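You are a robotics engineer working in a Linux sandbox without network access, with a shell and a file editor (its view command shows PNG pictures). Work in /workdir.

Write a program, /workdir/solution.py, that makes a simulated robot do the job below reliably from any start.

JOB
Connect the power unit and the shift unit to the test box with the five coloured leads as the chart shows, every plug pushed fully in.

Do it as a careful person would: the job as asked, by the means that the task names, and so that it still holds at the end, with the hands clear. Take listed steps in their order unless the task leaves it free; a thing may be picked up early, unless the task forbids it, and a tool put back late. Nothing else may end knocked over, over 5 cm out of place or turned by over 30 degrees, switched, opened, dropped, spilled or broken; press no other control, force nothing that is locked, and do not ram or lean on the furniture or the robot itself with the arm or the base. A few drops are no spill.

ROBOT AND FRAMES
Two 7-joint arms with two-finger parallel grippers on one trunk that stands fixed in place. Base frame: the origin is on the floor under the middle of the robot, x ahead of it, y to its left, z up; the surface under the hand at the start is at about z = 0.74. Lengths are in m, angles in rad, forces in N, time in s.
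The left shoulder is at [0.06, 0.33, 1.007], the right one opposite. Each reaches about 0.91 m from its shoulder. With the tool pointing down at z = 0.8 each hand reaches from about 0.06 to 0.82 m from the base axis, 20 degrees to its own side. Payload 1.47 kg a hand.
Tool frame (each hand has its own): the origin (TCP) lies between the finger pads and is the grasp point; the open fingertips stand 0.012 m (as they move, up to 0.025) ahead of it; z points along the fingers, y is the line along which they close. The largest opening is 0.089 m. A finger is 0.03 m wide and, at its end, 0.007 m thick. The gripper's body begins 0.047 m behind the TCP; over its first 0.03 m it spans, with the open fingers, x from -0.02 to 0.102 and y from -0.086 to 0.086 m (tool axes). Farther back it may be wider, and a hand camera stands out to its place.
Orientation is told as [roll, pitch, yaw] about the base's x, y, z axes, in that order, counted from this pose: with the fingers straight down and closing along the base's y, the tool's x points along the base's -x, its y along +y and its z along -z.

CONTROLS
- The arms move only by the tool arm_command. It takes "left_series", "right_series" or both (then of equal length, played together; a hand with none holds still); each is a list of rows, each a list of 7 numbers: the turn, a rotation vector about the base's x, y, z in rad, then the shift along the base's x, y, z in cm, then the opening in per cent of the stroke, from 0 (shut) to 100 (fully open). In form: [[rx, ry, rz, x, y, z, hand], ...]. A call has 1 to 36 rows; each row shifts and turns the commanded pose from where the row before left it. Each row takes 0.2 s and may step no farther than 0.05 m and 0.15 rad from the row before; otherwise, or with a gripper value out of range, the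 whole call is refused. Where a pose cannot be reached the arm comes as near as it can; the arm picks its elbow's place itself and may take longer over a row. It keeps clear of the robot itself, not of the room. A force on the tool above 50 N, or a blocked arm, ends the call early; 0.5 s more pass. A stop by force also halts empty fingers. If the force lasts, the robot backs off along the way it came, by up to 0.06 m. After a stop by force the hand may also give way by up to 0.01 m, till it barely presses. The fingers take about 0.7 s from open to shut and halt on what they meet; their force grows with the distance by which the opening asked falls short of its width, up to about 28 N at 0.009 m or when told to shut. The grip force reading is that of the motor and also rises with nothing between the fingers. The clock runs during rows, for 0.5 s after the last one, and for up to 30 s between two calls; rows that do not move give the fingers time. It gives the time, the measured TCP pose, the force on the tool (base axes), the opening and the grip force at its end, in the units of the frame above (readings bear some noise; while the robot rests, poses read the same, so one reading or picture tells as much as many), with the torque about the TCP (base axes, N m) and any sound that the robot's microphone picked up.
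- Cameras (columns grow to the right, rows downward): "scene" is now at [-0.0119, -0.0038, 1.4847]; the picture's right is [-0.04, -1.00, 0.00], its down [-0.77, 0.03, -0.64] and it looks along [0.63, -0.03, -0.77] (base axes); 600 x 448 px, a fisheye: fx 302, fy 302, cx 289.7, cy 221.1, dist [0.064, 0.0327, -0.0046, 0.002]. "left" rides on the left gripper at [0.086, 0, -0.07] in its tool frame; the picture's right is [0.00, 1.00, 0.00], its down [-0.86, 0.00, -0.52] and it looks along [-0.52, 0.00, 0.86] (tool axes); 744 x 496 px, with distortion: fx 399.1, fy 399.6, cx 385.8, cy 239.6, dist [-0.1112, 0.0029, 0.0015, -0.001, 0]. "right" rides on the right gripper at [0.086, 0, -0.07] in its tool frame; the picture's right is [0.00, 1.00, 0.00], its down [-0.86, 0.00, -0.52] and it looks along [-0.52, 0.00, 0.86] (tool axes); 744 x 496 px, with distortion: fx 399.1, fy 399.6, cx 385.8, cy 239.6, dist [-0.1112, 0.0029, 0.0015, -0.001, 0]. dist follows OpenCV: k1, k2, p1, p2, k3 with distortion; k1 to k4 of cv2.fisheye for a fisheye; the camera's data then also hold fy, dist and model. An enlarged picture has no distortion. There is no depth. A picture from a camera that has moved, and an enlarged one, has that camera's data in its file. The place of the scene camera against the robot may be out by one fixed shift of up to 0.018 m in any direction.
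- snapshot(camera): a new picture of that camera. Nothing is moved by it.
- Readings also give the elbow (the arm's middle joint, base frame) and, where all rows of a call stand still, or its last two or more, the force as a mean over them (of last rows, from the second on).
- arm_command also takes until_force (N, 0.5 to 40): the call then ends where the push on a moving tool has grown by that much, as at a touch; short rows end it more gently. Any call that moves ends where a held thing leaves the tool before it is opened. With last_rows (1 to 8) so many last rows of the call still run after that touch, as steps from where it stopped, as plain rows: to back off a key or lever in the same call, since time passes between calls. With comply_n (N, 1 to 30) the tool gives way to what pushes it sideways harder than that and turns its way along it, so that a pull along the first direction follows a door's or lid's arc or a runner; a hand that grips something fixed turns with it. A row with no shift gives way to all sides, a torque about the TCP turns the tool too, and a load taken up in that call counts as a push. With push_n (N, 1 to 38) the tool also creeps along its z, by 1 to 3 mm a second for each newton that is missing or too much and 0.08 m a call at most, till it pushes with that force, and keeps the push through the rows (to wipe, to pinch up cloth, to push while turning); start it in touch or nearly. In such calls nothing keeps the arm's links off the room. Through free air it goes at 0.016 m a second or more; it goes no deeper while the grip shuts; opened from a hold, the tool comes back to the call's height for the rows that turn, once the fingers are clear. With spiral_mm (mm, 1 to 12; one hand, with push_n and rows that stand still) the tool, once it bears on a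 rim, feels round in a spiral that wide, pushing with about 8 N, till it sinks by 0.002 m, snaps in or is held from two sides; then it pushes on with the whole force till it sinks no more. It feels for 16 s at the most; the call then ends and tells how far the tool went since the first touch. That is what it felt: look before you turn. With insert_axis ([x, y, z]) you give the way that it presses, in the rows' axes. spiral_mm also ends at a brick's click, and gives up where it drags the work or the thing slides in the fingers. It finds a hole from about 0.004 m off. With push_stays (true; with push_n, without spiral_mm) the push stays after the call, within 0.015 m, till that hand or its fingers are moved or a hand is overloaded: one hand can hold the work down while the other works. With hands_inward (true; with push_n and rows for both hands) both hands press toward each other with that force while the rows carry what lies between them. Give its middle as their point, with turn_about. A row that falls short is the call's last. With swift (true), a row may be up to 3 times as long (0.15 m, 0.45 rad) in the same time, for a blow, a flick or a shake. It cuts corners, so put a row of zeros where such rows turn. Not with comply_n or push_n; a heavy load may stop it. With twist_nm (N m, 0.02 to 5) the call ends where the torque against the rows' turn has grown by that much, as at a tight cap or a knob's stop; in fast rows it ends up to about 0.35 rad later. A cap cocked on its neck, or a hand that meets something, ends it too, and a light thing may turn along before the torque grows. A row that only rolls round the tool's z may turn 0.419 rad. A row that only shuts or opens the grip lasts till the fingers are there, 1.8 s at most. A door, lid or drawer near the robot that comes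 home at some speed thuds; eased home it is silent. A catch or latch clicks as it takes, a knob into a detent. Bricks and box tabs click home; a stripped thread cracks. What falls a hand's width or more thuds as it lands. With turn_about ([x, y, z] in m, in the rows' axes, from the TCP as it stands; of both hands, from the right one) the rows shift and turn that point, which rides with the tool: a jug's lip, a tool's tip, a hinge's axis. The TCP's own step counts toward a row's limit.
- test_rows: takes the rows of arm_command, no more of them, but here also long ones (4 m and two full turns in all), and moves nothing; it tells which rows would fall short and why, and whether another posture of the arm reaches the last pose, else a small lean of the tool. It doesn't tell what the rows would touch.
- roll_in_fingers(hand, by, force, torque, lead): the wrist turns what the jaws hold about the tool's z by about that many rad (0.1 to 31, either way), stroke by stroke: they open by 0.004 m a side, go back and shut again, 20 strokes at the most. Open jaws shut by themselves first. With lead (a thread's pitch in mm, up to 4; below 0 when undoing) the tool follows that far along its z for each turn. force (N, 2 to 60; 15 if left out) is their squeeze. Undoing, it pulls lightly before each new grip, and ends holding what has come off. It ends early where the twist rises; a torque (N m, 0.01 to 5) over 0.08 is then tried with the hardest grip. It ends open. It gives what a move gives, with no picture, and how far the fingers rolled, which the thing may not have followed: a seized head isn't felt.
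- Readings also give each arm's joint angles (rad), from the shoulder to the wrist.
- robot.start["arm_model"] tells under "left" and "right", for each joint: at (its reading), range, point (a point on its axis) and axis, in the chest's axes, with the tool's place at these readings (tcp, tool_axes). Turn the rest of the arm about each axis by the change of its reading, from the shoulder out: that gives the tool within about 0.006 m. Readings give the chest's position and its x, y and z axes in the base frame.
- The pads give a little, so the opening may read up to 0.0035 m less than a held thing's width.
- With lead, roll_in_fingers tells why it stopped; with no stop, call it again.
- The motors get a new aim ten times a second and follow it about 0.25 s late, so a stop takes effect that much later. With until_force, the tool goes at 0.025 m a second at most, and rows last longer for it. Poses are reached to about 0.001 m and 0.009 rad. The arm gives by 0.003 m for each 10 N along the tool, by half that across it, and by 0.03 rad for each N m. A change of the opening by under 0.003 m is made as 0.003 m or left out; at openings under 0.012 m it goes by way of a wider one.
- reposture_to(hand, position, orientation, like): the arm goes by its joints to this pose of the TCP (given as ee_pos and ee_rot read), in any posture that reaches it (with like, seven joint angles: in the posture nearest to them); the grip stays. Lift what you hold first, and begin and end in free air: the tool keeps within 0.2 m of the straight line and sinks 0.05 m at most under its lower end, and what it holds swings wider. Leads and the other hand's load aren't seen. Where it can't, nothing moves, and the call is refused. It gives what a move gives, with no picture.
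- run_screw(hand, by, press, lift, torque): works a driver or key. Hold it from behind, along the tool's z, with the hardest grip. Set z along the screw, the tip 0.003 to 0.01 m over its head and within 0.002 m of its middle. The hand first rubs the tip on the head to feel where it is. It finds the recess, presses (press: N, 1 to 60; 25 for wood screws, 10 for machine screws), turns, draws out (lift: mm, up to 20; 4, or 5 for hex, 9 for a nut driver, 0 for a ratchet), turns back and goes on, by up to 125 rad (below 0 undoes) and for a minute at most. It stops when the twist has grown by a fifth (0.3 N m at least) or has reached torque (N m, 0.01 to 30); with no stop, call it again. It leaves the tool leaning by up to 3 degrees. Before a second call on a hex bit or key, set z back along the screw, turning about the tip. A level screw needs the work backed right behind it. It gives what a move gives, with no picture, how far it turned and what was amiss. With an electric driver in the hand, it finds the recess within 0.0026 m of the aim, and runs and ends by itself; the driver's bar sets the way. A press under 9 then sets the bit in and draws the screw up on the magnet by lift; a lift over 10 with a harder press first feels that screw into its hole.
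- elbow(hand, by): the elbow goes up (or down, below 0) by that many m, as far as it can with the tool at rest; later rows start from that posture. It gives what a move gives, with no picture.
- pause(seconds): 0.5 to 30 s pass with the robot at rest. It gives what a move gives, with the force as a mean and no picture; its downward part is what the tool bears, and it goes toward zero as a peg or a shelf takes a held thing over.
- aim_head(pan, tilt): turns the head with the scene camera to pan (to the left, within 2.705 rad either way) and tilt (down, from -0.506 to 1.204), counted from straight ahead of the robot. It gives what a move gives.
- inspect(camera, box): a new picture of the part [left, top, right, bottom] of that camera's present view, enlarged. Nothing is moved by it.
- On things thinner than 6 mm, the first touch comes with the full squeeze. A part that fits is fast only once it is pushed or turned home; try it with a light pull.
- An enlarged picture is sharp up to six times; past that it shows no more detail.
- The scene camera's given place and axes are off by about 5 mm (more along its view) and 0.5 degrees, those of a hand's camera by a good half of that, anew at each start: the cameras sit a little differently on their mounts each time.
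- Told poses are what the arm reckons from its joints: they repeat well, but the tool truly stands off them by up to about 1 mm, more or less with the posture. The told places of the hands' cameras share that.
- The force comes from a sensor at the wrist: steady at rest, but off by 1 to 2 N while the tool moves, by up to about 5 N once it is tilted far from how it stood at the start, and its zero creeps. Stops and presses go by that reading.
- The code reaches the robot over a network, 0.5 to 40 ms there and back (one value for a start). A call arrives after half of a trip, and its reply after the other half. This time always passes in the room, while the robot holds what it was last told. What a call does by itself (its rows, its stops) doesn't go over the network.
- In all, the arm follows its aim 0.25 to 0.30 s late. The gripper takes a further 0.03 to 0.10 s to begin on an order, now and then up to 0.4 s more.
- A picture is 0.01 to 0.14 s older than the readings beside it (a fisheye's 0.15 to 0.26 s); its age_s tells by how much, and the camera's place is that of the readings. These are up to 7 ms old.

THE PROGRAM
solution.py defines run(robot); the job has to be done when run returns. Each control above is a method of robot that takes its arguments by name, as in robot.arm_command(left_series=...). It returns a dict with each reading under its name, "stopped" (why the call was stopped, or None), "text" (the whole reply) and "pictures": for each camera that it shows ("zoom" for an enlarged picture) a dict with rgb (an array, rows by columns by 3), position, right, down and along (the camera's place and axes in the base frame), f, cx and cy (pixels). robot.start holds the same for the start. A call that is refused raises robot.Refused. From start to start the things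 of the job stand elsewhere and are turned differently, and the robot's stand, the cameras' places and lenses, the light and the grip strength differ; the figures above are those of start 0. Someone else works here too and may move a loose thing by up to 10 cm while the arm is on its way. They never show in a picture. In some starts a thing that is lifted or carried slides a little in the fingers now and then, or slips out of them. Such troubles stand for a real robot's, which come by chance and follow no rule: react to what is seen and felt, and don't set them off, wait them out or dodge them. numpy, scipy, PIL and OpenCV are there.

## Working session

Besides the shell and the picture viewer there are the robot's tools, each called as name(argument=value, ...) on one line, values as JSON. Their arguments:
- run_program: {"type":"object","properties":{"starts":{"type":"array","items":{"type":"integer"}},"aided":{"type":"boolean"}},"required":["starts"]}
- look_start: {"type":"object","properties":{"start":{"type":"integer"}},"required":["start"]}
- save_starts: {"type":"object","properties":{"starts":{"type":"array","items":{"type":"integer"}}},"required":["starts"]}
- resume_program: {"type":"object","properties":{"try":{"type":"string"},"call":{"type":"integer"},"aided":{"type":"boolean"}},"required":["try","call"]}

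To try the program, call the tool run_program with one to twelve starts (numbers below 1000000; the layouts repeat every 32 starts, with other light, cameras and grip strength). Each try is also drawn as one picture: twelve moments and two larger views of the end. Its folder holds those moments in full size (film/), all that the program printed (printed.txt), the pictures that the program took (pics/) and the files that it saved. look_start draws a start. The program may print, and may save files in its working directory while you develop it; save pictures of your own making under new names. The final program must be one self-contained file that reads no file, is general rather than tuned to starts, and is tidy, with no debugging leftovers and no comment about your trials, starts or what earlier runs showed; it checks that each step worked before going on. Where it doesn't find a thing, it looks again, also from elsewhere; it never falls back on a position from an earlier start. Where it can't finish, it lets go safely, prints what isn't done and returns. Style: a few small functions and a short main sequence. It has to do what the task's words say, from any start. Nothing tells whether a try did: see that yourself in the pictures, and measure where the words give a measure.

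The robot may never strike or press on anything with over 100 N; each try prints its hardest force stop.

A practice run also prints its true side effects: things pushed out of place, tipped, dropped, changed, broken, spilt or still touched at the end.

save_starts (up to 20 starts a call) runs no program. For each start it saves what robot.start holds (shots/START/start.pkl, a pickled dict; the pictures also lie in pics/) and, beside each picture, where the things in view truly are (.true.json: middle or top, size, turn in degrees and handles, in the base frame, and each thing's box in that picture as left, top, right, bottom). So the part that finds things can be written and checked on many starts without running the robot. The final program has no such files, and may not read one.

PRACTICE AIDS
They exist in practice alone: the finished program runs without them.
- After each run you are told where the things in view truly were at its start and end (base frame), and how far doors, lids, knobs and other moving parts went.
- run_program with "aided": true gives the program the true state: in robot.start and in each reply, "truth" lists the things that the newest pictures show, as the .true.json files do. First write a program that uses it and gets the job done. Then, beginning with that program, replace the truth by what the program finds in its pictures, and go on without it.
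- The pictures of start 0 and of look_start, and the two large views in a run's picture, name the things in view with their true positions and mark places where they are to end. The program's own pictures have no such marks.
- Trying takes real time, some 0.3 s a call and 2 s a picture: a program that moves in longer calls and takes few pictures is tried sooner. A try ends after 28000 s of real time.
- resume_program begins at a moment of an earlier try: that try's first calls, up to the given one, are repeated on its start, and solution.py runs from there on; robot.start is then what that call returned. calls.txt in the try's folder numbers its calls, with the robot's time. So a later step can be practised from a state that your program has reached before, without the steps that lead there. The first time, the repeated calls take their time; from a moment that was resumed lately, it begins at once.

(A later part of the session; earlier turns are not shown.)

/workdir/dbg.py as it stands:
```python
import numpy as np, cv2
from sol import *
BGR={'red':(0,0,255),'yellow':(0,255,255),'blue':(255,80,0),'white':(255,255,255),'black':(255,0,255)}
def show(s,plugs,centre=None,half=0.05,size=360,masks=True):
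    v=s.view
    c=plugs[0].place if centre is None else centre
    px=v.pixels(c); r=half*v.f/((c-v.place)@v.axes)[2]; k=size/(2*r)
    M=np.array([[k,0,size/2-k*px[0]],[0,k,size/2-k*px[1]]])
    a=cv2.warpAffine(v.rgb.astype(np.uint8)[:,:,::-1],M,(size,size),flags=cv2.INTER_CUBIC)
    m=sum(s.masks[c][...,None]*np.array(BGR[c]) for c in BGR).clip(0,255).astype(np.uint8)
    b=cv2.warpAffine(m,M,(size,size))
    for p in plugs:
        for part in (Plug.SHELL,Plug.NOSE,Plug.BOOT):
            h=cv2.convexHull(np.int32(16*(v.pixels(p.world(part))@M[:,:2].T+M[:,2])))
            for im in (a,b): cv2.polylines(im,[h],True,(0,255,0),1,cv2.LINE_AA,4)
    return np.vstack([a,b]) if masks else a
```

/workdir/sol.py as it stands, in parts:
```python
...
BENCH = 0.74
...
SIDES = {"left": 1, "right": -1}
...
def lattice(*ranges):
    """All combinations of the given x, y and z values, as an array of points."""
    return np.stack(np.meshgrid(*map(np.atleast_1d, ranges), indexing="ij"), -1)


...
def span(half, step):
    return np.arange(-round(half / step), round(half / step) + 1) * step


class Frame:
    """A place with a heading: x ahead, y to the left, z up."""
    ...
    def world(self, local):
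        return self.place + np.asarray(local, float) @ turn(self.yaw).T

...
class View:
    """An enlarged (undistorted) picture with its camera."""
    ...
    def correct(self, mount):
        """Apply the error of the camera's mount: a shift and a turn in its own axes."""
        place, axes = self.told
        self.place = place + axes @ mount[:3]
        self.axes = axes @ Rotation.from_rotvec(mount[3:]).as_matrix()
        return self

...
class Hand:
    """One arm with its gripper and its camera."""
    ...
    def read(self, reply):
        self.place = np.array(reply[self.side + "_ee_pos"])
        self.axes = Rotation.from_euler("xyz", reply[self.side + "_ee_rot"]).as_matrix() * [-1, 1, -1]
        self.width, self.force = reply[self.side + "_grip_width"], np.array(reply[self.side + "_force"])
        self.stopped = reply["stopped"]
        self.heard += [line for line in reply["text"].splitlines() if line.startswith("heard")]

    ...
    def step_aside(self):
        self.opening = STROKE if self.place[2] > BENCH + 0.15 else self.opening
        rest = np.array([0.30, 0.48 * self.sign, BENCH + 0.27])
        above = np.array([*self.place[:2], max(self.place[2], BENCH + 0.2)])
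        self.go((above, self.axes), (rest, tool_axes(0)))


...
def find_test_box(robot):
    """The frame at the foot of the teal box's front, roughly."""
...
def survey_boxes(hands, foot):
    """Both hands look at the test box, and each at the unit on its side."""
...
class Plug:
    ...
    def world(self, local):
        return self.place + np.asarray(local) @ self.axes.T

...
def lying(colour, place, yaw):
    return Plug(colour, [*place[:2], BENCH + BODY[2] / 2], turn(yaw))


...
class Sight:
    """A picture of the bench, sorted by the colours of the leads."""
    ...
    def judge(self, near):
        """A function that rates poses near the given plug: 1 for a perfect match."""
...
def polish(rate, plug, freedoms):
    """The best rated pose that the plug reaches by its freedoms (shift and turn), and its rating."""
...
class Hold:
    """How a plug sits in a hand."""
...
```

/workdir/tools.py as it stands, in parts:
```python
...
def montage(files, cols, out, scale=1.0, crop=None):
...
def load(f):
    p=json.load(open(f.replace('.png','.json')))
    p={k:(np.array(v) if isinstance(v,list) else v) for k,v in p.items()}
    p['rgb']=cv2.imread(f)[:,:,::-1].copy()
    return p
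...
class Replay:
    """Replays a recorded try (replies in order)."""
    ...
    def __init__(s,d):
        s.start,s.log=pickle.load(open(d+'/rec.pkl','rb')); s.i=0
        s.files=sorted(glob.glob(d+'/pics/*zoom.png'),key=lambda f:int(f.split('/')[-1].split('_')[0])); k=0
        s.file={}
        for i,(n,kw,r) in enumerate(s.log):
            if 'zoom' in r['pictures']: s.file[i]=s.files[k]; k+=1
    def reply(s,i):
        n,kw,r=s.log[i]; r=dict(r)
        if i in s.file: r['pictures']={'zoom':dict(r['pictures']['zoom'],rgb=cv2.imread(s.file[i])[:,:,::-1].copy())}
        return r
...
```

View /workdir/runs/013_start0/film.png

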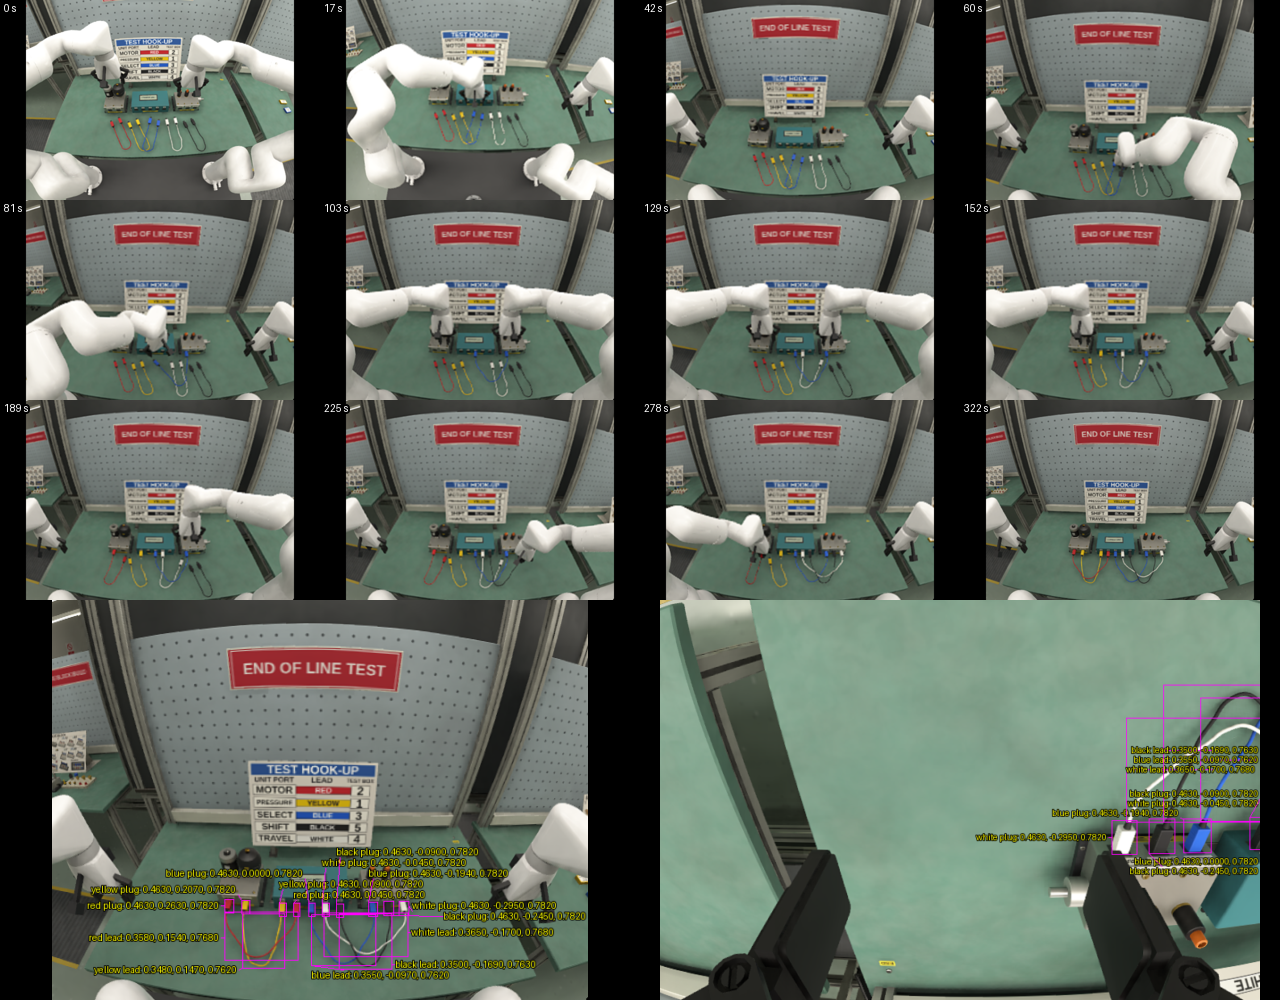

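run_program(starts=[1,3,5,7,8,13,19,11], aided=true)

```text
start 1: the program ran to its end; ended at 365 s after 259 calls; force stops 0; side effects: none; picture: runs/014_start1/film.png
truly, at the start (base frame, m): red lead middle [0.33, 0.372, 0.743]; red plug middle [0.442, 0.321, 0.747], turned -128.0 degrees; red plug middle [0.408, 0.276, 0.747], turned -128.0 degrees; yellow lead middle [0.296, 0.19, 0.743]; yellow plug middle [0.418, 0.177, 0.747], turned -109.0 degrees; yellow plug middle [0.399, 0.124, 0.747], turned -109.0 degrees; blue lead middle [0.282, 0.014, 0.743]; blue plug middle [0.406, 0.014, 0.747], turned -77.0 degrees; blue plug middle [0.393, 0.068, 0.747], turned -77.0 degrees; white lead middle [0.267, -0.114, 0.744]; white plug middle [0.39, -0.117, 0.748], turned -78.0 degrees; white plug middle [0.379, -0.062, 0.747], turned -80.0 degrees; black lead middle [0.304, -0.166, 0.744]; black plug middle [0.392, -0.252, 0.747], turned -120.0 degrees; black plug middle [0.422, -0.204, 0.747], turned -122.0 degrees
truly, at the end (base frame, m): red lead middle [0.359, 0.154, 0.763]; red plug middle [0.463, 0.263, 0.782], turned -90.0 degrees; red plug middle [0.463, 0.045, 0.782], turned -90.0 degrees; yellow lead middle [0.348, 0.148, 0.763]; yellow plug middle [0.463, 0.207, 0.782], turned -90.0 degrees; yellow plug middle [0.463, 0.09, 0.782], turned -90.0 degrees; blue lead middle [0.355, -0.097, 0.763]; blue plug middle [0.463, -0.195, 0.782], turned -90.0 degrees; blue plug middle [0.463, 0.0, 0.782], turned -90.0 degrees; white lead middle [0.366, -0.171, 0.764]; white plug middle [0.463, -0.294, 0.782], turned -91.0 degrees; white plug middle [0.463, -0.045, 0.782], turned -90.0 degrees; black lead middle [0.344, -0.185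, 0.753]; black plug middle [0.463, -0.245, 0.782], turned -91.0 degrees; black plug middle [0.449, -0.087, 0.747], turned -64.0 degrees
! filled 9 attempts 13

start 3: the program ran to its end; ended at 341 s after 244 calls; force stops 0; side effects: none; picture: runs/014_start3/film.png
truly, at the start (base frame, m): red lead middle [0.353, 0.226, 0.743]; red plug middle [0.474, 0.243, 0.747], turned -95.0 degrees; red plug middle [0.469, 0.187, 0.747], turned -95.0 degrees; yellow lead middle [0.349, 0.07, 0.743]; yellow plug middle [0.469, 0.097, 0.747], turned -91.0 degrees; yellow plug middle [0.468, 0.041, 0.747], turned -91.0 degrees; blue lead middle [0.324, -0.047, 0.743]; blue plug middle [0.446, -0.057, 0.747], turned -82.0 degrees; blue plug middle [0.438, -0.002, 0.747], turned -82.0 degrees; white lead middle [0.33, -0.183, 0.743]; white plug middle [0.453, -0.184, 0.747], turned -77.0 degrees; white plug middle [0.44, -0.129, 0.747], turned -77.0 degrees; black lead middle [0.392, -0.355, 0.743]; black plug middle [0.506, -0.307, 0.747], turned -54.0 degrees; black plug middle [0.473, -0.262, 0.747], turned -54.0 degrees
truly, at the end (base frame, m): red lead middle [0.408, 0.105, 0.768]; red plug middle [0.513, 0.213, 0.782], turned -90.0 degrees; red plug middle [0.513, -0.005, 0.782], turned -90.0 degrees; yellow lead middle [0.398, 0.098, 0.763]; yellow plug middle [0.513, 0.157, 0.782], turned -90.0 degrees; yellow plug middle [0.513, 0.04, 0.782], turned -90.0 degrees; blue lead middle [0.404, -0.147, 0.767]; blue plug middle [0.513, -0.245, 0.782], turned -90.0 degrees; blue plug middle [0.513, -0.05, 0.782], turned -90.0 degrees; white lead middle [0.407, -0.187, 0.754]; white plug middle [0.503, -0.323, 0.747], turned -133.0 degrees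; white plug middle [0.513, -0.095, 0.782], turned -90.0 degrees; black lead middle [0.396, -0.194, 0.753]; black plug middle [0.501, -0.295, 0.747], turned -122.0 degrees; black plug middle [0.513, -0.14, 0.782], turned -90.0 degrees
! filled 8 attempts 13

start 5: the program ran to its end; ended at 317 s after 232 calls; force stops 0; side effects: none; picture: runs/014_start5/film.png
truly, at the start (base frame, m): red lead middle [0.332, 0.051, 0.743]; red plug middle [0.453, 0.073, 0.747], turned -93.0 degrees; red plug middle [0.45, 0.017, 0.747], turned -93.0 degrees; yellow lead middle [0.406, 0.056, 0.751]; yellow plug middle [0.524, 0.077, 0.747], turned -94.0 degrees; yellow plug middle [0.52, 0.021, 0.747], turned -95.0 degrees; blue lead middle [0.403, -0.067, 0.743]; blue plug middle [0.496, -0.147, 0.747], turned -118.0 degrees; blue plug middle [0.522, -0.098, 0.747], turned -118.0 degrees; white lead middle [0.411, -0.206, 0.743]; white plug middle [0.526, -0.249, 0.747], turned -97.0 degrees; white plug middle [0.533, -0.194, 0.747], turned -97.0 degrees; black lead middle [0.411, -0.441, 0.743]; black plug middle [0.532, -0.417, 0.747], turned -66.0 degrees; black plug middle [0.509, -0.366, 0.747], turned -65.0 degrees
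truly, at the end (base frame, m): red lead middle [0.419, 0.127, 0.753]; red plug middle [0.563, 0.163, 0.782], turned -90.0 degrees; red plug middle [0.472, -0.003, 0.747], turned -137.0 degrees; yellow lead middle [0.441, 0.117, 0.761]; yellow plug middle [0.563, 0.107, 0.782], turned -90.0 degrees; yellow plug middle [0.521, 0.024, 0.747], turned -124.0 degrees; blue lead middle [0.455, -0.198, 0.762]; blue plug middle [0.563, -0.295, 0.782], turned -91.0 degrees; blue plug middle [0.563, -0.1, 0.782], turned -89.0 degrees; white lead middle [0.465, -0.27, 0.768]; white plug middle [0.563, -0.395, 0.782], turned -90.0 degrees; white plug middle [0.563, -0.145, 0.782], turned -89.0 degrees; black lead middle [0.45, -0.268, 0.763]; black plug middle [0.563, -0.345, 0.782], turned -90.0 degrees; black plug middle [0.563, -0.19, 0.782], turned -90.0 degrees
! filled 8 attempts 13

start 7: the program ran to its end; ended at 322 s after 235 calls; force stops 0; side effects: none; picture: runs/014_start7/film.png
truly, at the start (base frame, m): red lead middle [0.256, 0.202, 0.744]; red plug middle [0.367, 0.261, 0.747], turned -72.0 degrees; red plug middle [0.367, 0.232, 0.747], turned -59.0 degrees; yellow lead middle [0.298, 0.14, 0.745]; yellow plug middle [0.42, 0.14, 0.747], turned -99.0 degrees; yellow plug middle [0.407, 0.088, 0.747], turned -106.0 degrees; blue lead middle [0.294, -0.002, 0.743]; blue plug middle [0.412, -0.038, 0.747], turned -94.0 degrees; blue plug middle [0.415, 0.018, 0.747], turned -94.0 degrees; white lead middle [0.276, -0.152, 0.743]; white plug middle [0.399, -0.149, 0.747], turned -75.0 degrees; white plug middle [0.385, -0.095, 0.747], turned -75.0 degrees; black lead middle [0.257, -0.28, 0.743]; black plug middle [0.377,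 -0.254, 0.747], turned -65.0 degrees; black plug middle [0.353, -0.204, 0.747], turned -65.0 degrees
truly, at the end (base frame, m): red lead middle [0.356, 0.156, 0.766]; red plug middle [0.463, 0.263, 0.782], turned -90.0 degrees; red plug middle [0.459, 0.046, 0.783], turned -92.0 degrees; yellow lead middle [0.348, 0.149, 0.762]; yellow plug middle [0.463, 0.207, 0.782], turned -90.0 degrees; yellow plug middle [0.463, 0.09, 0.782], turned -90.0 degrees; blue lead middle [0.355, -0.097, 0.762]; blue plug middle [0.463, -0.194, 0.782], turned -90.0 degrees; blue plug middle [0.463, 0.0, 0.782], turned -90.0 degrees; white lead middle [0.365, -0.17, 0.768]; white plug middle [0.463, -0.295, 0.782], turned -90.0 degrees; white plug middle [0.463, -0.045, 0.782], turned -90.0 degrees; black lead middle [0.35, -0.169, 0.763]; black plug middle [0.463, -0.245, 0.782], turned -90.0 degrees; black plug middle [0.463, -0.09, 0.782], turned -90.0 degrees
! filled 9 attempts 10

start 8: the program ran to its end; ended at 371 s after 265 calls; force stops 0; side effects: none; picture: runs/014_start8/film.png
truly, at the start (base frame, m): red lead middle [0.312, 0.219, 0.743]; red plug middle [0.402, 0.304, 0.747], turned -60.0 degrees; red plug middle [0.43, 0.255, 0.747], turned -60.0 degrees; yellow lead middle [0.258, 0.082, 0.743]; yellow plug middle [0.363, 0.146, 0.747], turned -72.0 degrees; yellow plug middle [0.38, 0.093, 0.747], turned -72.0 degrees; blue lead middle [0.26, -0.028, 0.761]; blue plug middle [0.378, -0.008, 0.749], turned -65.0 degrees; blue plug middle [0.358, 0.043, 0.75], turned -143.0 degrees; white lead middle [0.303, -0.047, 0.743]; white plug middle [0.401, -0.122, 0.747], turned -112.0 degrees; white plug middle [0.424, -0.07, 0.747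], turned -115.0 degrees; black lead middle [0.248, -0.231, 0.743]; black plug middle [0.365, -0.269, 0.747], turned -95.0 degrees; black plug middle [0.37, -0.213, 0.747], turned -95.0 degrees
truly, at the end (base frame, m): red lead middle [0.359, 0.154, 0.763]; red plug middle [0.463, 0.263, 0.782], turned -90.0 degrees; red plug middle [0.463, 0.045, 0.782], turned -90.0 degrees; yellow lead middle [0.348, 0.149, 0.763]; yellow plug middle [0.463, 0.207, 0.782], turned -90.0 degrees; yellow plug middle [0.463, 0.09, 0.782], turned -90.0 degrees; blue lead middle [0.256, -0.016, 0.762]; blue plug middle [0.374, 0.004, 0.749], turned -5.0 degrees; blue plug middle [0.358, 0.044, 0.75], turned -148.0 degrees; white lead middle [0.365, -0.171, 0.768]; white plug middle [0.463, -0.295, 0.782], turned -90.0 degrees; white plug middle [0.463, -0.045, 0.782], turned -89.0 degrees; black lead middle [0.35, -0.168, 0.763]; black plug middle [0.463, -0.245, 0.782], turned -90.0 degrees; black plug middle [0.463, -0.09, 0.782], turned -90.0 degrees
! filled 8 attempts 13

start 13: the program ran to its end; ended at 303 s after 235 calls; force stops 0; side effects: none; picture: runs/014_start13/film.png
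truly, at the start (base frame, m): red lead middle [0.281, 0.242, 0.743]; red plug middle [0.393, 0.291, 0.747], turned -79.0 degrees; red plug middle [0.404, 0.236, 0.747], turned -79.0 degrees; yellow lead middle [0.257, 0.12, 0.743]; yellow plug middle [0.378, 0.137, 0.747], turned -95.0 degrees; yellow plug middle [0.373, 0.081, 0.747], turned -95.0 degrees; blue lead middle [0.293, -0.034, 0.743]; blue plug middle [0.416, -0.037, 0.747], turned -79.0 degrees; blue plug middle [0.405, 0.018, 0.747], turned -79.0 degrees; white lead middle [0.325, -0.183, 0.743]; white plug middle [0.451, -0.172, 0.747], turned -72.0 degrees; white plug middle [0.427, -0.121, 0.747], turned -75.0 degrees; black lead middle [0.262, -0.213, 0.744]; black plug middle [0.385, -0.226, 0.747], turned -83.0 degrees; black plug middle [0.377, -0.172, 0.747], turned -82.0 degrees
truly, at the end (base frame, m): red lead middle [0.359, 0.154, 0.763]; red plug middle [0.463, 0.263, 0.782], turned -90.0 degrees; red plug middle [0.463, 0.045, 0.782], turned -90.0 degrees; yellow lead middle [0.348, 0.148, 0.763]; yellow plug middle [0.463, 0.207, 0.782], turned -90.0 degrees; yellow plug middle [0.463, 0.09, 0.782], turned -90.0 degrees; blue lead middle [0.355, -0.097, 0.763]; blue plug middle [0.463, -0.195, 0.782], turned -90.0 degrees; blue plug middle [0.463, 0.0, 0.782], turned -90.0 degrees; white lead middle [0.339, -0.237, 0.754]; white plug middle [0.463, -0.295, 0.782], turned -90.0 degrees; white plug middle [0.43, -0.12, 0.747], turned -56.0 degrees; black lead middle [0.323, -0.236, 0.754]; black plug middle [0.463, -0.245, 0.782], turned -90.0 degrees; black plug middle [0.404, -0.161, 0.747], turned -76.0 degrees
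! filled 8 attempts 13

start 19: the program ran to its end; ended at 329 s after 247 calls; force stops 0; side effects: none; picture: runs/014_start19/film.png
truly, at the start (base frame, m): red lead middle [0.258, 0.302, 0.743]; red plug middle [0.38, 0.284, 0.747], turned -112.0 degrees; red plug middle [0.359, 0.232, 0.747], turned -112.0 degrees; yellow lead middle [0.331, 0.21, 0.743]; yellow plug middle [0.451, 0.224, 0.747], turned -123.0 degrees; yellow plug middle [0.421, 0.177, 0.747], turned -123.0 degrees; blue lead middle [0.311, -0.039, 0.744]; blue plug middle [0.427, 0.008, 0.747], turned -58.0 degrees; blue plug middle [0.39, 0.054, 0.747], turned -54.0 degrees; white lead middle [0.284, -0.071, 0.744]; white plug middle [0.396, -0.117, 0.747], turned -101.0 degrees; white plug middle [0.408, -0.064, 0.748], turned -98.0 degrees; black lead middle [0.248, -0.14, 0.743]; black plug middle [0.335, -0.227, 0.747], turned -122.0 degrees; black plug middle [0.365, -0.18, 0.747], turned -122.0 degrees
truly, at the end (base frame, m): red lead middle [0.357, 0.156, 0.767]; red plug middle [0.463, 0.263, 0.782], turned -89.0 degrees; red plug middle [0.461, 0.046, 0.781], turned -92.0 degrees; yellow lead middle [0.363, 0.119, 0.763]; yellow plug middle [0.463, 0.207, 0.782], turned -90.0 degrees; yellow plug middle [0.463, 0.09, 0.782], turned -90.0 degrees; blue lead middle [0.357, -0.054, 0.756]; blue plug middle [0.463, 0.0, 0.782], turned -90.0 degrees; blue plug middle [0.381, 0.058, 0.747], turned -28.0 degrees; white lead middle [0.353, -0.187, 0.761]; white plug middle [0.463, -0.295, 0.782], turned -90.0 degrees; white plug middle [0.448, -0.052, 0.748], turned -61.0 degrees; black lead middle [0.351, -0.175, 0.762]; black plug middle [0.463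, -0.245, 0.782], turned -90.0 degrees; black plug middle [0.463, -0.09, 0.782], turned -90.0 degrees
! filled 8 attempts 13

start 11: the program ran to its end; ended at 342 s after 253 calls; force stops 0; side effects: none; picture: runs/014_start11/film.png
truly, at the start (base frame, m): red lead middle [0.304, 0.197, 0.743]; red plug middle [0.421, 0.232, 0.747], turned -84.0 degrees; red plug middle [0.426, 0.177, 0.747], turned -89.0 degrees; yellow lead middle [0.314, 0.104, 0.743]; yellow plug middle [0.436, 0.086, 0.747], turned -112.0 degrees; yellow plug middle [0.416, 0.037, 0.747], turned -112.0 degrees; blue lead middle [0.277, -0.092, 0.743]; blue plug middle [0.4, -0.097, 0.747], turned -79.0 degrees; blue plug middle [0.389, -0.042, 0.747], turned -79.0 degrees; white lead middle [0.265, -0.238, 0.746]; white plug middle [0.383, -0.207, 0.748], turned -60.0 degrees; white plug middle [0.358, -0.156, 0.747], turned -62.0 degrees; black lead middle [0.257, -0.27, 0.743]; black plug middle [0.378, -0.305, 0.747], turned -96.0 degrees; black plug middle [0.372, -0.262, 0.747], turned -102.0 degrees
truly, at the end (base frame, m): red lead middle [0.352, 0.087, 0.763]; red plug middle [0.455, 0.204, 0.778], turned -65.0 degrees; red plug middle [0.463, -0.005, 0.782], turned -91.0 degrees; yellow lead middle [0.348, 0.096, 0.761]; yellow plug middle [0.463, 0.157, 0.782], turned -90.0 degrees; yellow plug middle [0.463, 0.04, 0.782], turned -90.0 degrees; blue lead middle [0.355, -0.147, 0.763]; blue plug middle [0.463, -0.245, 0.782], turned -90.0 degrees; blue plug middle [0.463, -0.05, 0.782], turned -90.0 degrees; white lead middle [0.365, -0.221, 0.767]; white plug middle [0.463, -0.344, 0.782], turned -91.0 degrees; white plug middle [0.463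, -0.095, 0.782], turned -90.0 degrees; black lead middle [0.335, -0.289, 0.753]; black plug middle [0.463, -0.295, 0.782], turned -90.0 degrees; black plug middle [0.437, -0.239, 0.747], turned -82.0 degrees
! filled 8 attempts 13
```

```bash
cd /workdir && cat > brief.py <<'EOF'
import sys,re,glob
# one line per attempt, only for attempts with something unusual
for d in sorted(glob.glob('runs/%s_*'%sys.argv[1])):
    if len(sys.argv)>2 and d.split('start')[1] not in sys.argv[2:]: continue
    txt=open(d+'/log.txt').read(); print('==',d); last=None
    for k,b in enumerate(txt.split('PLUG ')[1:]):
        L=[l.strip() for l in b.splitlines() if not re.match(r'\s*(loose|effort|cpu|!)',l)]
        def odd(l):
            m=re.search(r'truth d=\[(.*?)\] dyaw=(\S+) tilt=(\d+)',l)
            if m and (max(abs(float(x)) for x in m[1].split())>2.4 or abs(float(m[2]))>3 or abs(int(m[3])-90)>2): return True
            if l.startswith('grasp'): return 'None' in l
            if l.startswith('down'): return 'None' not in l
            if l.startswith('width'): return abs(float(l.split()[1])-0.018)>0.0006
            if l.startswith('pushed'): return 'snap' not in l
            return not l.startswith(('peek','close','fit','check'))
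        O=[l for l in L[1:] if odd(l)]
        key=L[0][:18]
        if O and key!=last:
            O=[re.sub(r'(\d\.\d{4})\d+',r'\1',re.sub(r"stopped in row \d+ \(\w+ hand\): |; the commanded pose is now the measured one|\['heard: snap'\]$",'',l))[:110] for l in O]
            print(k,re.sub(r'(\d\.\d{3})\d+',r'\1',L[0]),'|',' | '.join(O))
        last=key
EOF
python3 brief.py 014
```

```text
== runs/014_start1
1 white right [-0.090 -0.119 ] -> -0.295 63 | close [0.8131 0.0814] 0.1 0.83 truth d=[-0.3  0.8  1. ] dyaw=-0 tilt=87
4 black right [-0.023  -0.190] -> -0.090 120 | peek lifted 128 0.0179 truth d=[-1.4  0.1 -5. ] dyaw=0 tilt=69  | peek front 130 0.0179 truth d=[-1.5  0.1 -4.4] dyaw=-0 tilt=69  | pushed [-9.2956  0.5384 -0.8871] [] None [-11.3  -1.    3.2]
10 black right [-0.029 -0.090] -> -0.090 234 | grasp None
11 black right [-0.03   -0.090] -> -0.090 241 | grasp None
13 black right [-0.029 -0.090] -> -0.090 255 | grasp None
== runs/014_start11
4 red left [-0.053  0.268 ] -> 0.263 126 | close [-1.4764 -0.4622] 0.8 0.78 truth d=[-1.3 -0.1  2. ] dyaw=0 tilt=78 | peek taken 132 0.018 truth d=[-2.5 -0.2  2. ] dyaw=-1 tilt=78  | peek lifted 134 0.018 truth d=[-2.   0.1  2.7] dyaw=-1 tilt=78  | peek front 136 0.018 truth d=[-2.6 -0.6  1.6] dyaw=-0 tilt=78  | pushed [-6.0728 -0.7969  2.9115] [] it sank and bears again, or is held from two sides [-0.4 -0.8 -0.3]
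5 white right [-0.097  -0.159] -> -0.295 145 | close [ 0.6855 -0.1954] -0.0 0.84 truth d=[-0.9 -1.   1. ] dyaw=0 tilt=87 | peek taken 151 0.018 truth d=[-0.3  0.2  1. ] dyaw=-1 tilt=87  | peek lifted 153 0.018 truth d=[-1.2 -0.4  0.3] dyaw=-1 tilt=87  | peek front 155 0.018 truth d=[-1.2 -0.7  0.2] dyaw=-0 tilt=87 
9 red left [-0.018  0.258] -> 0.263 221 | close [-1.9888 -3.4312] -0.6 0.61 truth d=[-7.6 -1.2 31. ] dyaw=-3 tilt=100 | grasp None
10 red left [-0.018  0.258] -> 0.263 228 | close [-2.2062 -3.2134] -0.2 0.62 truth d=[-7.3 -1.3 31. ] dyaw=-3 tilt=100 | grasp None
11 red left [-0.018  0.258] -> 0.263 235 | close [-1.9997 -3.6762] -0.8 0.61 truth d=[-7.3 -0.9 31. ] dyaw=-3 tilt=100 | grasp None
12 red left [-0.019  0.258] -> 0.263 242 | close [-1.6221 -3.8082] -0.7 0.61 truth d=[-7.4 -0.8 31. ] dyaw=-3 tilt=100 | grasp None
13 red left [-0.019   0.258] -> 0.263 249 | close [-1.8862 -3.6399] -0.6 0.61 truth d=[-7.3 -0.9 31. ] dyaw=-3 tilt=100 | grasp None
== runs/014_start13
0 blue left [-0.075  0.017] -> -1.962e-05 44 | peek front 54 0.018 truth d=[ 0.7  0.7 -0.1] dyaw=0 tilt=93 []
8 white right [-0.050 -0.124] -> -0.044 196 | grasp None
9 black right [-0.077 -0.162] -> -0.089 203 | grasp None
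10 white right [-0.049 -0.124] -> -0.044 210 | grasp None
11 black right [-0.078 -0.162] -> -0.089 217 | grasp None
12 white right [-0.049 -0.124] -> -0.044 224 | grasp None
13 black right [-0.077 -0.162] -> -0.089 231 | grasp None
== runs/014_start19
6 white right [-0.029 -0.059] -> -0.045 158 | close [ 0.8054 -0.2823] 0.7 0.78 truth d=[-0.1 -0.2  1. ] dyaw=-1 tilt=84 | grasp None
8 blue left [-0.096  0.050] -> -0.195 184 | down 0.0209 the force on the tool changed by as much as was asked; the commanded pose now lies on the row's li
10 white right [-0.030 -0.054] -> -0.045 214 | close [-0.013   0.0232] 1.3 0.82 truth d=[-0.7 -0.   1. ] dyaw=-0 tilt=83 | grasp None
11 blue left [-0.096  0.050] -> -0.195 221 | down 0.0184 the force on the tool changed by as much as was asked; the commanded pose now lies on the row's li
12 white right [-0.030 -0.054] -> -0.045 232 | close [-0.424   0.3556] 1.4 0.82 truth d=[-0.5 -0.2  1. ] dyaw=-0 tilt=83 | grasp None
13 blue left [-0.096  0.050] -> -0.195 239 | down 0.0186 the force on the tool changed by as much as was asked; the commanded pose now lies on the row's li
== runs/014_start3
2 white right [-0.068 -0.138 ] -> -0.295 82 | peek lifted 90 0.0181 truth d=[ 2.6  0.5 -6.2] dyaw=0 tilt=104  | peek front 92 0.0181 truth d=[ 2.2  0.6 -5.8] dyaw=-0 tilt=103  | pushed [-9.2887 -1.1255  0.4704] [] it sank and bears again, or is held from two sides [-0.7 -0.3 -0.2]
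11 black right [-0.029 -0.243 ] -> -0.245 227 | grasp None
13 black right [-0.029 -0.243] -> -0.245 240 | grasp None
== runs/014_start5
6 red right [-0.128  0.116] -> 0.044 158 | grasp None
8 red right [-0.128  0.116] -> 0.044 171 | grasp None
10 red right [-0.128  0.116] -> 0.044 184 | grasp None
== runs/014_start7
7 red left [-0.102  0.225] -> 0.044 177 | pushed [-2.5839  0.7453  0.8897] [] it sank and bears again, or is held from two sides [-0.4  0.3 -0.5]
== runs/014_start8
4 black right [-0.108 -0.263] -> -0.244 120 | peek taken 126 0.0181 truth d=[ 3.3  0.3 -0. ] dyaw=0 tilt=90  | peek lifted 128 0.0181 truth d=[2.7 0.2 0.2] dyaw=0 tilt=90  | peek front 130 0.0181 truth d=[ 2.7 -0.2  0.5] dyaw=-0 tilt=90 
6 blue right [-0.107 -0.001] -> -0.194 158 | close [0.997  1.1959] -1.0 0.55 truth d=[-1.4 -0.7  2. ] dyaw=46 tilt=90 | width 0.0141
9 blue right [-0.107 -0.001] -> -0.194 208 | close [0.4354 0.7816] -2.1 0.55 truth d=[-0.9 -0.4  2. ] dyaw=73 tilt=90 | width 0.0141
12 blue right [-0.106 -0.000] -> -0.194 244 | close [0.7848 1.1007] -1.3 0.55 truth d=[-1.3 -0.8  2. ] dyaw=69 tilt=90 | width 0.0141
```

```bash
cd /workdir && cat >> tools.py <<'EOF'
_R={}
def rep(d):
    if d not in _R: _R[d]=Replay(glob.glob('runs/'+d)[0])
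    return _R[d]
def pic(d,n):
    """picture of call number n (1-based) or the next one"""
    r=rep(d); i=min(k for k in r.file if k>=n-1); return cv2.imread(r.file[i])[::-1,::-1].copy()
EOF
python3 -c "
from tools import *
L=[('014_start1',126),('014_start1',128),('014_start1',130),('014_start3',88),('014_start3',90),('014_start3',92),('014_start11',132),('014_start11',134),('014_start11',136),('014_start8',126),('014_start8',128),('014_start8',130)]
print([pic(*l).shape for l in L])
montage([cv2.resize(pic(*l),(480,400)) for l in L],3,'view/a.png')"; grep -A12 "PLUG red" runs/014_start19/log.txt | grep -v loose | cut -c1-150 | tail -10; grep -n -i "heard" runs/014_start19/calls.txt | head -20
```

```text
[(500, 744, 3), (500, 744, 3), (500, 744, 3), (500, 744, 3), (500, 744, 3), (500, 744, 3), (500, 744, 3), (500, 744, 3), (500, 744, 3), (500, 744, 3), (500, 744, 3), (500, 744, 3)]
PLUG red left [-0.0916  0.2642] -> 0.2631733851218163 139
   close [ 0.6823 -0.015 ] -0.4 0.85 truth d=[-0.1  0.7  0. ] dyaw=1 tilt=90
   grasp (0.0, -0.005, 0.002)
   down 0.0021000000000000116 None
   width 0.018
   peek taken 145 0.018 truth d=[ 0.6 -0.1  0. ] dyaw=-0 tilt=90 ['heard: snap']
   peek lifted 147 0.018 truth d=[ 0.8 -0.5 -0.5] dyaw=-0 tilt=90 ['heard: snap']
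   peek front 149 0.018 truth d=[0.8 0.  0.6] dyaw=-0 tilt=90 ['heard: snap']
   pushed [-0.4961  0.1168  0.664 ] ['heard: snap'] stopped in row 2 (left hand): it sank and bears again, or is held from two sides; the commanded po
   effort (0.0, 0)
```

View /workdir/view/a.png

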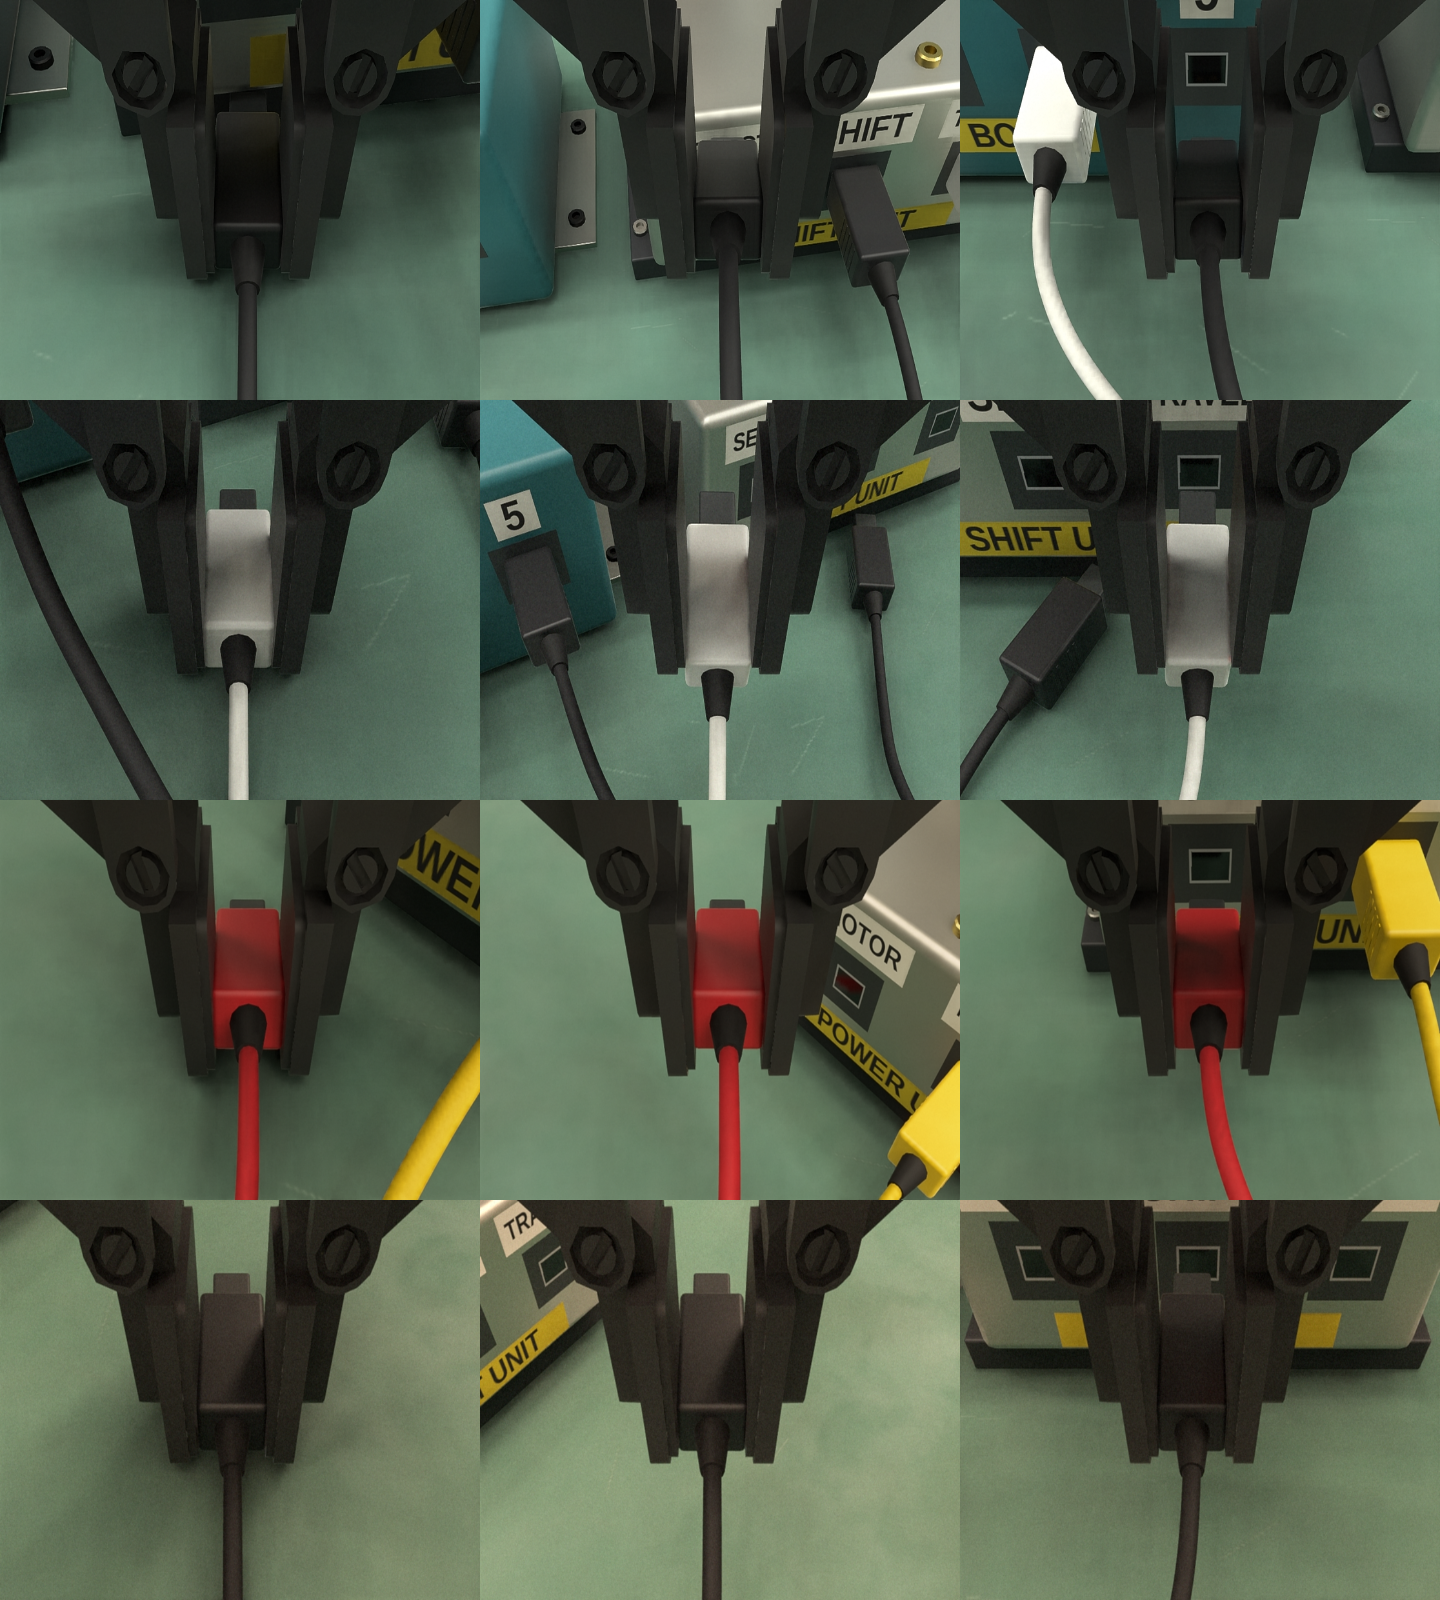

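```bash
cd /workdir && cat > t6.py <<'EOF'
import pickle,re,glob,sys
from tools import *
from dbg import *
np.set_printoptions(precision=1,suppress=True,linewidth=200)
import os
if not os.path.exists('peeks.pkl'):
    P=[]
    for d in sorted(glob.glob('runs/014_*')):
        r=Replay(d); hands=[Hand(r,s) for s in SIDES]
        for h in hands: h.step_aside()
        survey_boxes(hands,find_test_box(r))
        for b in open(d+'/log.txt').read().split('PLUG ')[1:]:
            col,side=b.split()[:2]; h=hands[side=='right']
            g=re.search(r'grasp \(\S+, (\S+), (\S+)\)',b)
            for m in re.finditer(r'peek (\w+) (\d+) \S+ truth d=\[(.*?)\] dyaw=\S+ tilt=(\d+)',b):
                n=int(m[2]); h.read(r.reply(n-2)); v=View(r.reply(n-1)['pictures']['zoom']).correct(h.mount)
                if m[1]=='taken':
                    yaw=np.arctan2(-h.axes[1,0],-h.axes[0,0])
                    hold=Hold(h,lying(col,Frame(h.place,yaw).world([-float(g[1]),0,0]),yaw))
                v.rgb=v.rgb.astype(np.uint8)
                P.append((d[9:],n,m[1],v,hold.plug(),np.array(m[3].split(),float),int(m[4])-90))
    pickle.dump(P,open('peeks.pkl','wb'))
P=pickle.load(open('peeks.pkl','rb'))
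R={}
for d,n,note,v,plug,dt,tilt in P:
    v.rgb=v.rgb.astype(np.float32)
    pts=plug.frame.world(lattice(span(0.1,0.004),span(0.1,0.004),0)[:,:,0]); pts[...,2]=BENCH
    s=Sight(v,pts); rate=s.judge(plug)
    x,y,z=plug.axes.T; los=plug.place-v.place; los/=np.linalg.norm(los)
    F=np.array([np.r_[0.003*np.cross(los,y),0,0,0],np.r_[0,0,0,0.12*y],np.r_[0.001*y,0,0,0]]+([np.r_[0.004*los,0,0,0]] if sys.argv[1]=='3' else []))
    f,q=polish(rate,plug,F)
    df=1000*(f.world([.006,0,0])-plug.world([.006,0,0]))@plug.axes; t=np.degrees(np.arcsin(f.axes[:,0]@z))
    R.setdefault((plug.colour,note),[]).append(np.r_[df[[0,2]]-dt[[0,2]],t-tilt,100*q])
    if abs(tilt)>4: print(d,n,note,plug.colour,'true',dt[[0,2]],tilt,'fit',df[[0,2]],round(t),round(q,2),round(rate(plug),2))
for k,a in sorted(R.items()): print(k,np.median(a,0),np.std(a,0),np.min(a,0),np.max(a,0))
EOF
python3 t6.py 2; python3 t6.py 3 | grep -v "^('[yw]"; python3 - <<'EOF'
from tools import *
r=rep('014_start19'); last=None
for i,(n,kw,q) in enumerate(r.log):
    for l in q['text'].splitlines():
        if l.startswith('heard') and 'snap' not in l: print(i+1,l)
    for t in q.get('truth') or []:
        if t['name']=='red plug' and abs(t['centre'][1]-0.045)<0.01 and (t['centre'],t['yaw'])!=last: last=(t['centre'],t['yaw']); print(i+1,last)
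EOF
grep PLUG runs/014_start19/log.txt | cut -c1-70
```

```text
start1 128 lifted black true [-1.4 -5. ] -21 fit [-2.1 -3.6] -15 0.69 0.63
start1 130 front black true [-1.5 -4.4] -21 fit [0.9 5. ] 31 0.76 0.41
start11 132 taken red true [-2.5  2. ] -12 fit [1.2 0.3] -11 0.76 0.59
start11 134 lifted red true [-2.   2.7] -12 fit [1.2 0.2] -11 0.76 0.56
start11 136 front red true [-2.6  1.6] -12 fit [1.3 0.3] -11 0.75 0.52
start3 90 lifted white true [ 2.6 -6.2] 14 fit [-2.8 -2. ] 8 0.52 0.23
start3 92 front white true [ 2.2 -5.8] 13 fit [-3.   4.2] 54 0.41 -0.01
('black', 'front') [  0.1   5.2  33.6 107.4] [1.3 1.2 8.4 8.8] [-2.4  4.2 23.  75.8] [  2.4   9.4  52.3 110.9]
('black', 'lifted') [-0.2  0.9 -0.1 89.5] [0.9 1.3 9.9 5.9] [-1.3 -0.  -3.7 69.4] [ 1.5  4.4 28.4 95.2]
('black', 'taken') [-2.3 -0.5  3.7 94.7] [1.5 0.5 5.5 2.8] [-4.7 -1.3 -0.1 90.3] [ 0.4  1.1 22.5 98.7]
('blue', 'front') [ 0.2  0.6  1.8 85.5] [0.6 1.1 3.3 3. ] [-0.7 -0.7 -1.7 81.4] [ 1.4  2.6  8.  90.7]
('blue', 'lifted') [ 0.1  0.2 -0.7 84.9] [0.5 0.7 2.1 1.2] [-1.  -1.2 -3.1 83.1] [ 0.6  1.4  4.7 86.9]
('blue', 'taken') [-0.2 -0.2 -0.9 86.1] [0.6 0.5 0.4 1.2] [-1.2 -0.9 -1.6 83.8] [ 0.5  0.6 -0.1 87.9]
('red', 'front') [ 0.2  0.5  0.9 85.1] [1.  1.1 3.2 3.3] [-0.6 -1.3 -1.7 74.6] [ 3.9  2.6  8.8 87.7]
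('red', 'lifted') [-0.5  0.1 -0.6 84.4] [1.  0.9 1.7 3.8] [-1.  -2.5 -1.4 73.1] [ 3.2  1.2  5.6 87.4]
('red', 'taken') [-0.6 -0.3 -0.8 86.7] [1.2 0.5 0.6 2.8] [-1.6 -1.7 -1.5 76.4] [ 3.7  0.3  0.9 89.6]
('white', 'front') [ 0.7 -0.1 -1.1 39. ] [ 1.7  2.7 10.9  9.7] [-5.2 -1.5 -3.8 29.2] [ 1.5 10.  40.6 57.8]
('white', 'lifted') [ 0.1 -0.2 -1.5 50.5] [ 1.7  1.3  1.3 10.2] [-5.4 -1.4 -6.2 38.8] [ 1.7  4.2 -0.3 74.5]
('white', 'taken') [ 0.3 -0.2 -1.5 61.7] [ 0.9  0.5  0.6 11.2] [-1.6 -1.8 -2.1 40. ] [ 1.1  0.3 -0.2 78.3]
('yellow', 'front') [ 0.1  0.9  0.6 88.6] [0.8 1.  3.5 3.8] [-1.3 -1.3 -6.7 74.6] [ 1.3  1.9  7.  90.8]
('yellow', 'lifted') [-0.  -0.  -0.9 87.1] [0.6 0.7 2.3 3.2] [-1.3 -1.1 -6.  75.2] [ 0.9  1.9  4.3 90.2]
('yellow', 'taken') [-0.4  0.  -1.1 87.9] [0.6 0.4 1.7 3.7] [-1.4 -0.9 -7.6 73.8] [ 0.9  0.5  0.3 90.4]
start1 128 lifted black true [-1.4 -5. ] -21 fit [-54.3  70.7] 4 2.66 0.63
start1 130 front black true [-1.5 -4.4] -21 fit [-73.6  87.6] 87 2.9 0.41
start11 132 taken red true [-2.5  2. ] -12 fit [-5.3  5.6] -13 0.79 0.59
start11 134 lifted red true [-2.   2.7] -12 fit [-2.7  3.6] -14 0.77 0.56
start11 136 front red true [-2.6  1.6] -12 fit [-2.7  3.8] -14 0.76 0.52
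start3 90 lifted white true [ 2.6 -6.2] 14 fit [ 3.5 -7.8] 14 0.58 0.23
start3 92 front white true [ 2.2 -5.8] 13 fit [ 2.9 -3.5] 52 0.42 -0.01
('black', 'front') [-52.   79.7  29.1 307.1] [ 7.5  6.7 29.  23.8] [-72.1  69.2  11.3 261. ] [-45.1  92.  107.7 344.1]
('black', 'lifted') [-51.8  73.2  25.1 263.4] [ 7.1 14.5 37.5 43.5] [-63.4  35.6 -44.2 137.9] [-33.2  85.8  85.9 311.9]
('black', 'taken') [-48.   54.7 -32.5 237.4] [ 5.7 15.  32.6 45. ] [-62.1  41.5 -71.9 139.1] [-39.8  91.6  35.3 279. ]
('blue', 'front') [ 1.  -1.   2.  85.8] [2.3 4.2 3.7 3.2] [-5.5 -3.  -0.3 81.4] [ 2.7 11.8 12.6 91.6]
('blue', 'lifted') [ 1.6 -1.3 -0.  85.2] [1.1 1.2 1.9 1.1] [-1.3 -3.9 -0.9 83.8] [ 3.3  0.4  5.  87.2]
('blue', 'taken') [-1.1  0.7 -1.7 86.1] [1.7 1.4 0.7 1.2] [-5.2 -1.4 -3.  83.9] [ 0.7  3.4 -0.5 88.3]
('red', 'front') [ 0.4 -0.3  1.9 85.7] [1.1 1.9 2.7 3. ] [-2.  -1.8 -1.7 75.9] [ 1.9  4.7  6.8 87.8]
('red', 'lifted') [ 1.2 -1.3 -0.3 84.8] [1.5 1.6 1.5 3.6] [-1.6 -5.  -1.7 73.9] [ 4.1  1.6  4.3 87.2]
('red', 'taken') [-2.   1.4 -1.4 86.9] [1.7 1.5 0.7 2.3] [-6.5 -1.1 -3.3 78.8] [ 0.4  4.5 -0.7 89.7]
129 ([0.438, 0.045, 0.782], -90.0)
131 ([0.449, 0.045, 0.781], -90.0)
132 ([0.463, 0.045, 0.782], -91.0)
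133 ([0.463, 0.045, 0.782], -90.0)
148 ([0.463, 0.045, 0.782], -91.0)
188 ([0.462, 0.045, 0.78], -90.0)
189 ([0.462, 0.045, 0.78], -91.0)
190 ([0.462, 0.045, 0.781], -91.0)
225 ([0.462, 0.046, 0.78], -91.0)
226 ([0.462, 0.046, 0.78], -92.0)
227 ([0.462, 0.046, 0.781], -92.0)
243 ([0.461, 0.046, 0.78], -92.0)
245 ([0.461, 0.046, 0.781], -92.0)
PLUG yellow left [-0.0586  0.1796] -> 0.09016426263977302 44
PLUG blue left [-0.0531  0.004 ] -> 8.79545702672377e-06 63
PLUG black right [-0.1447 -0.223 ] -> -0.2450909635562774 82
PLUG white right [-0.0847 -0.1155] -> -0.2950004818964992 101
PLUG red left [-0.1204  0.2341] -> 0.04509866539995186 120
PLUG red left [-0.0916  0.2642] -> 0.2631733851218163 139
PLUG white right [-0.0291 -0.0592] -> -0.0450776045778692 158
PLUG yellow left [-0.0601  0.1822] -> 0.20694198501562036 165
PLUG blue left [-0.0966  0.0503] -> -0.19517993549354065 184
PLUG black right [-0.0583 -0.1635] -> -0.09019411891888243 195
PLUG white right [-0.0304 -0.0544] -> -0.0450776045778692 214
PLUG blue left [-0.0966  0.0502] -> -0.19517993549354065 221
PLUG white right [-0.0301 -0.0545] -> -0.0450776045778692 232
PLUG blue left [-0.0964  0.0506] -> -0.19517993549354065 239
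```

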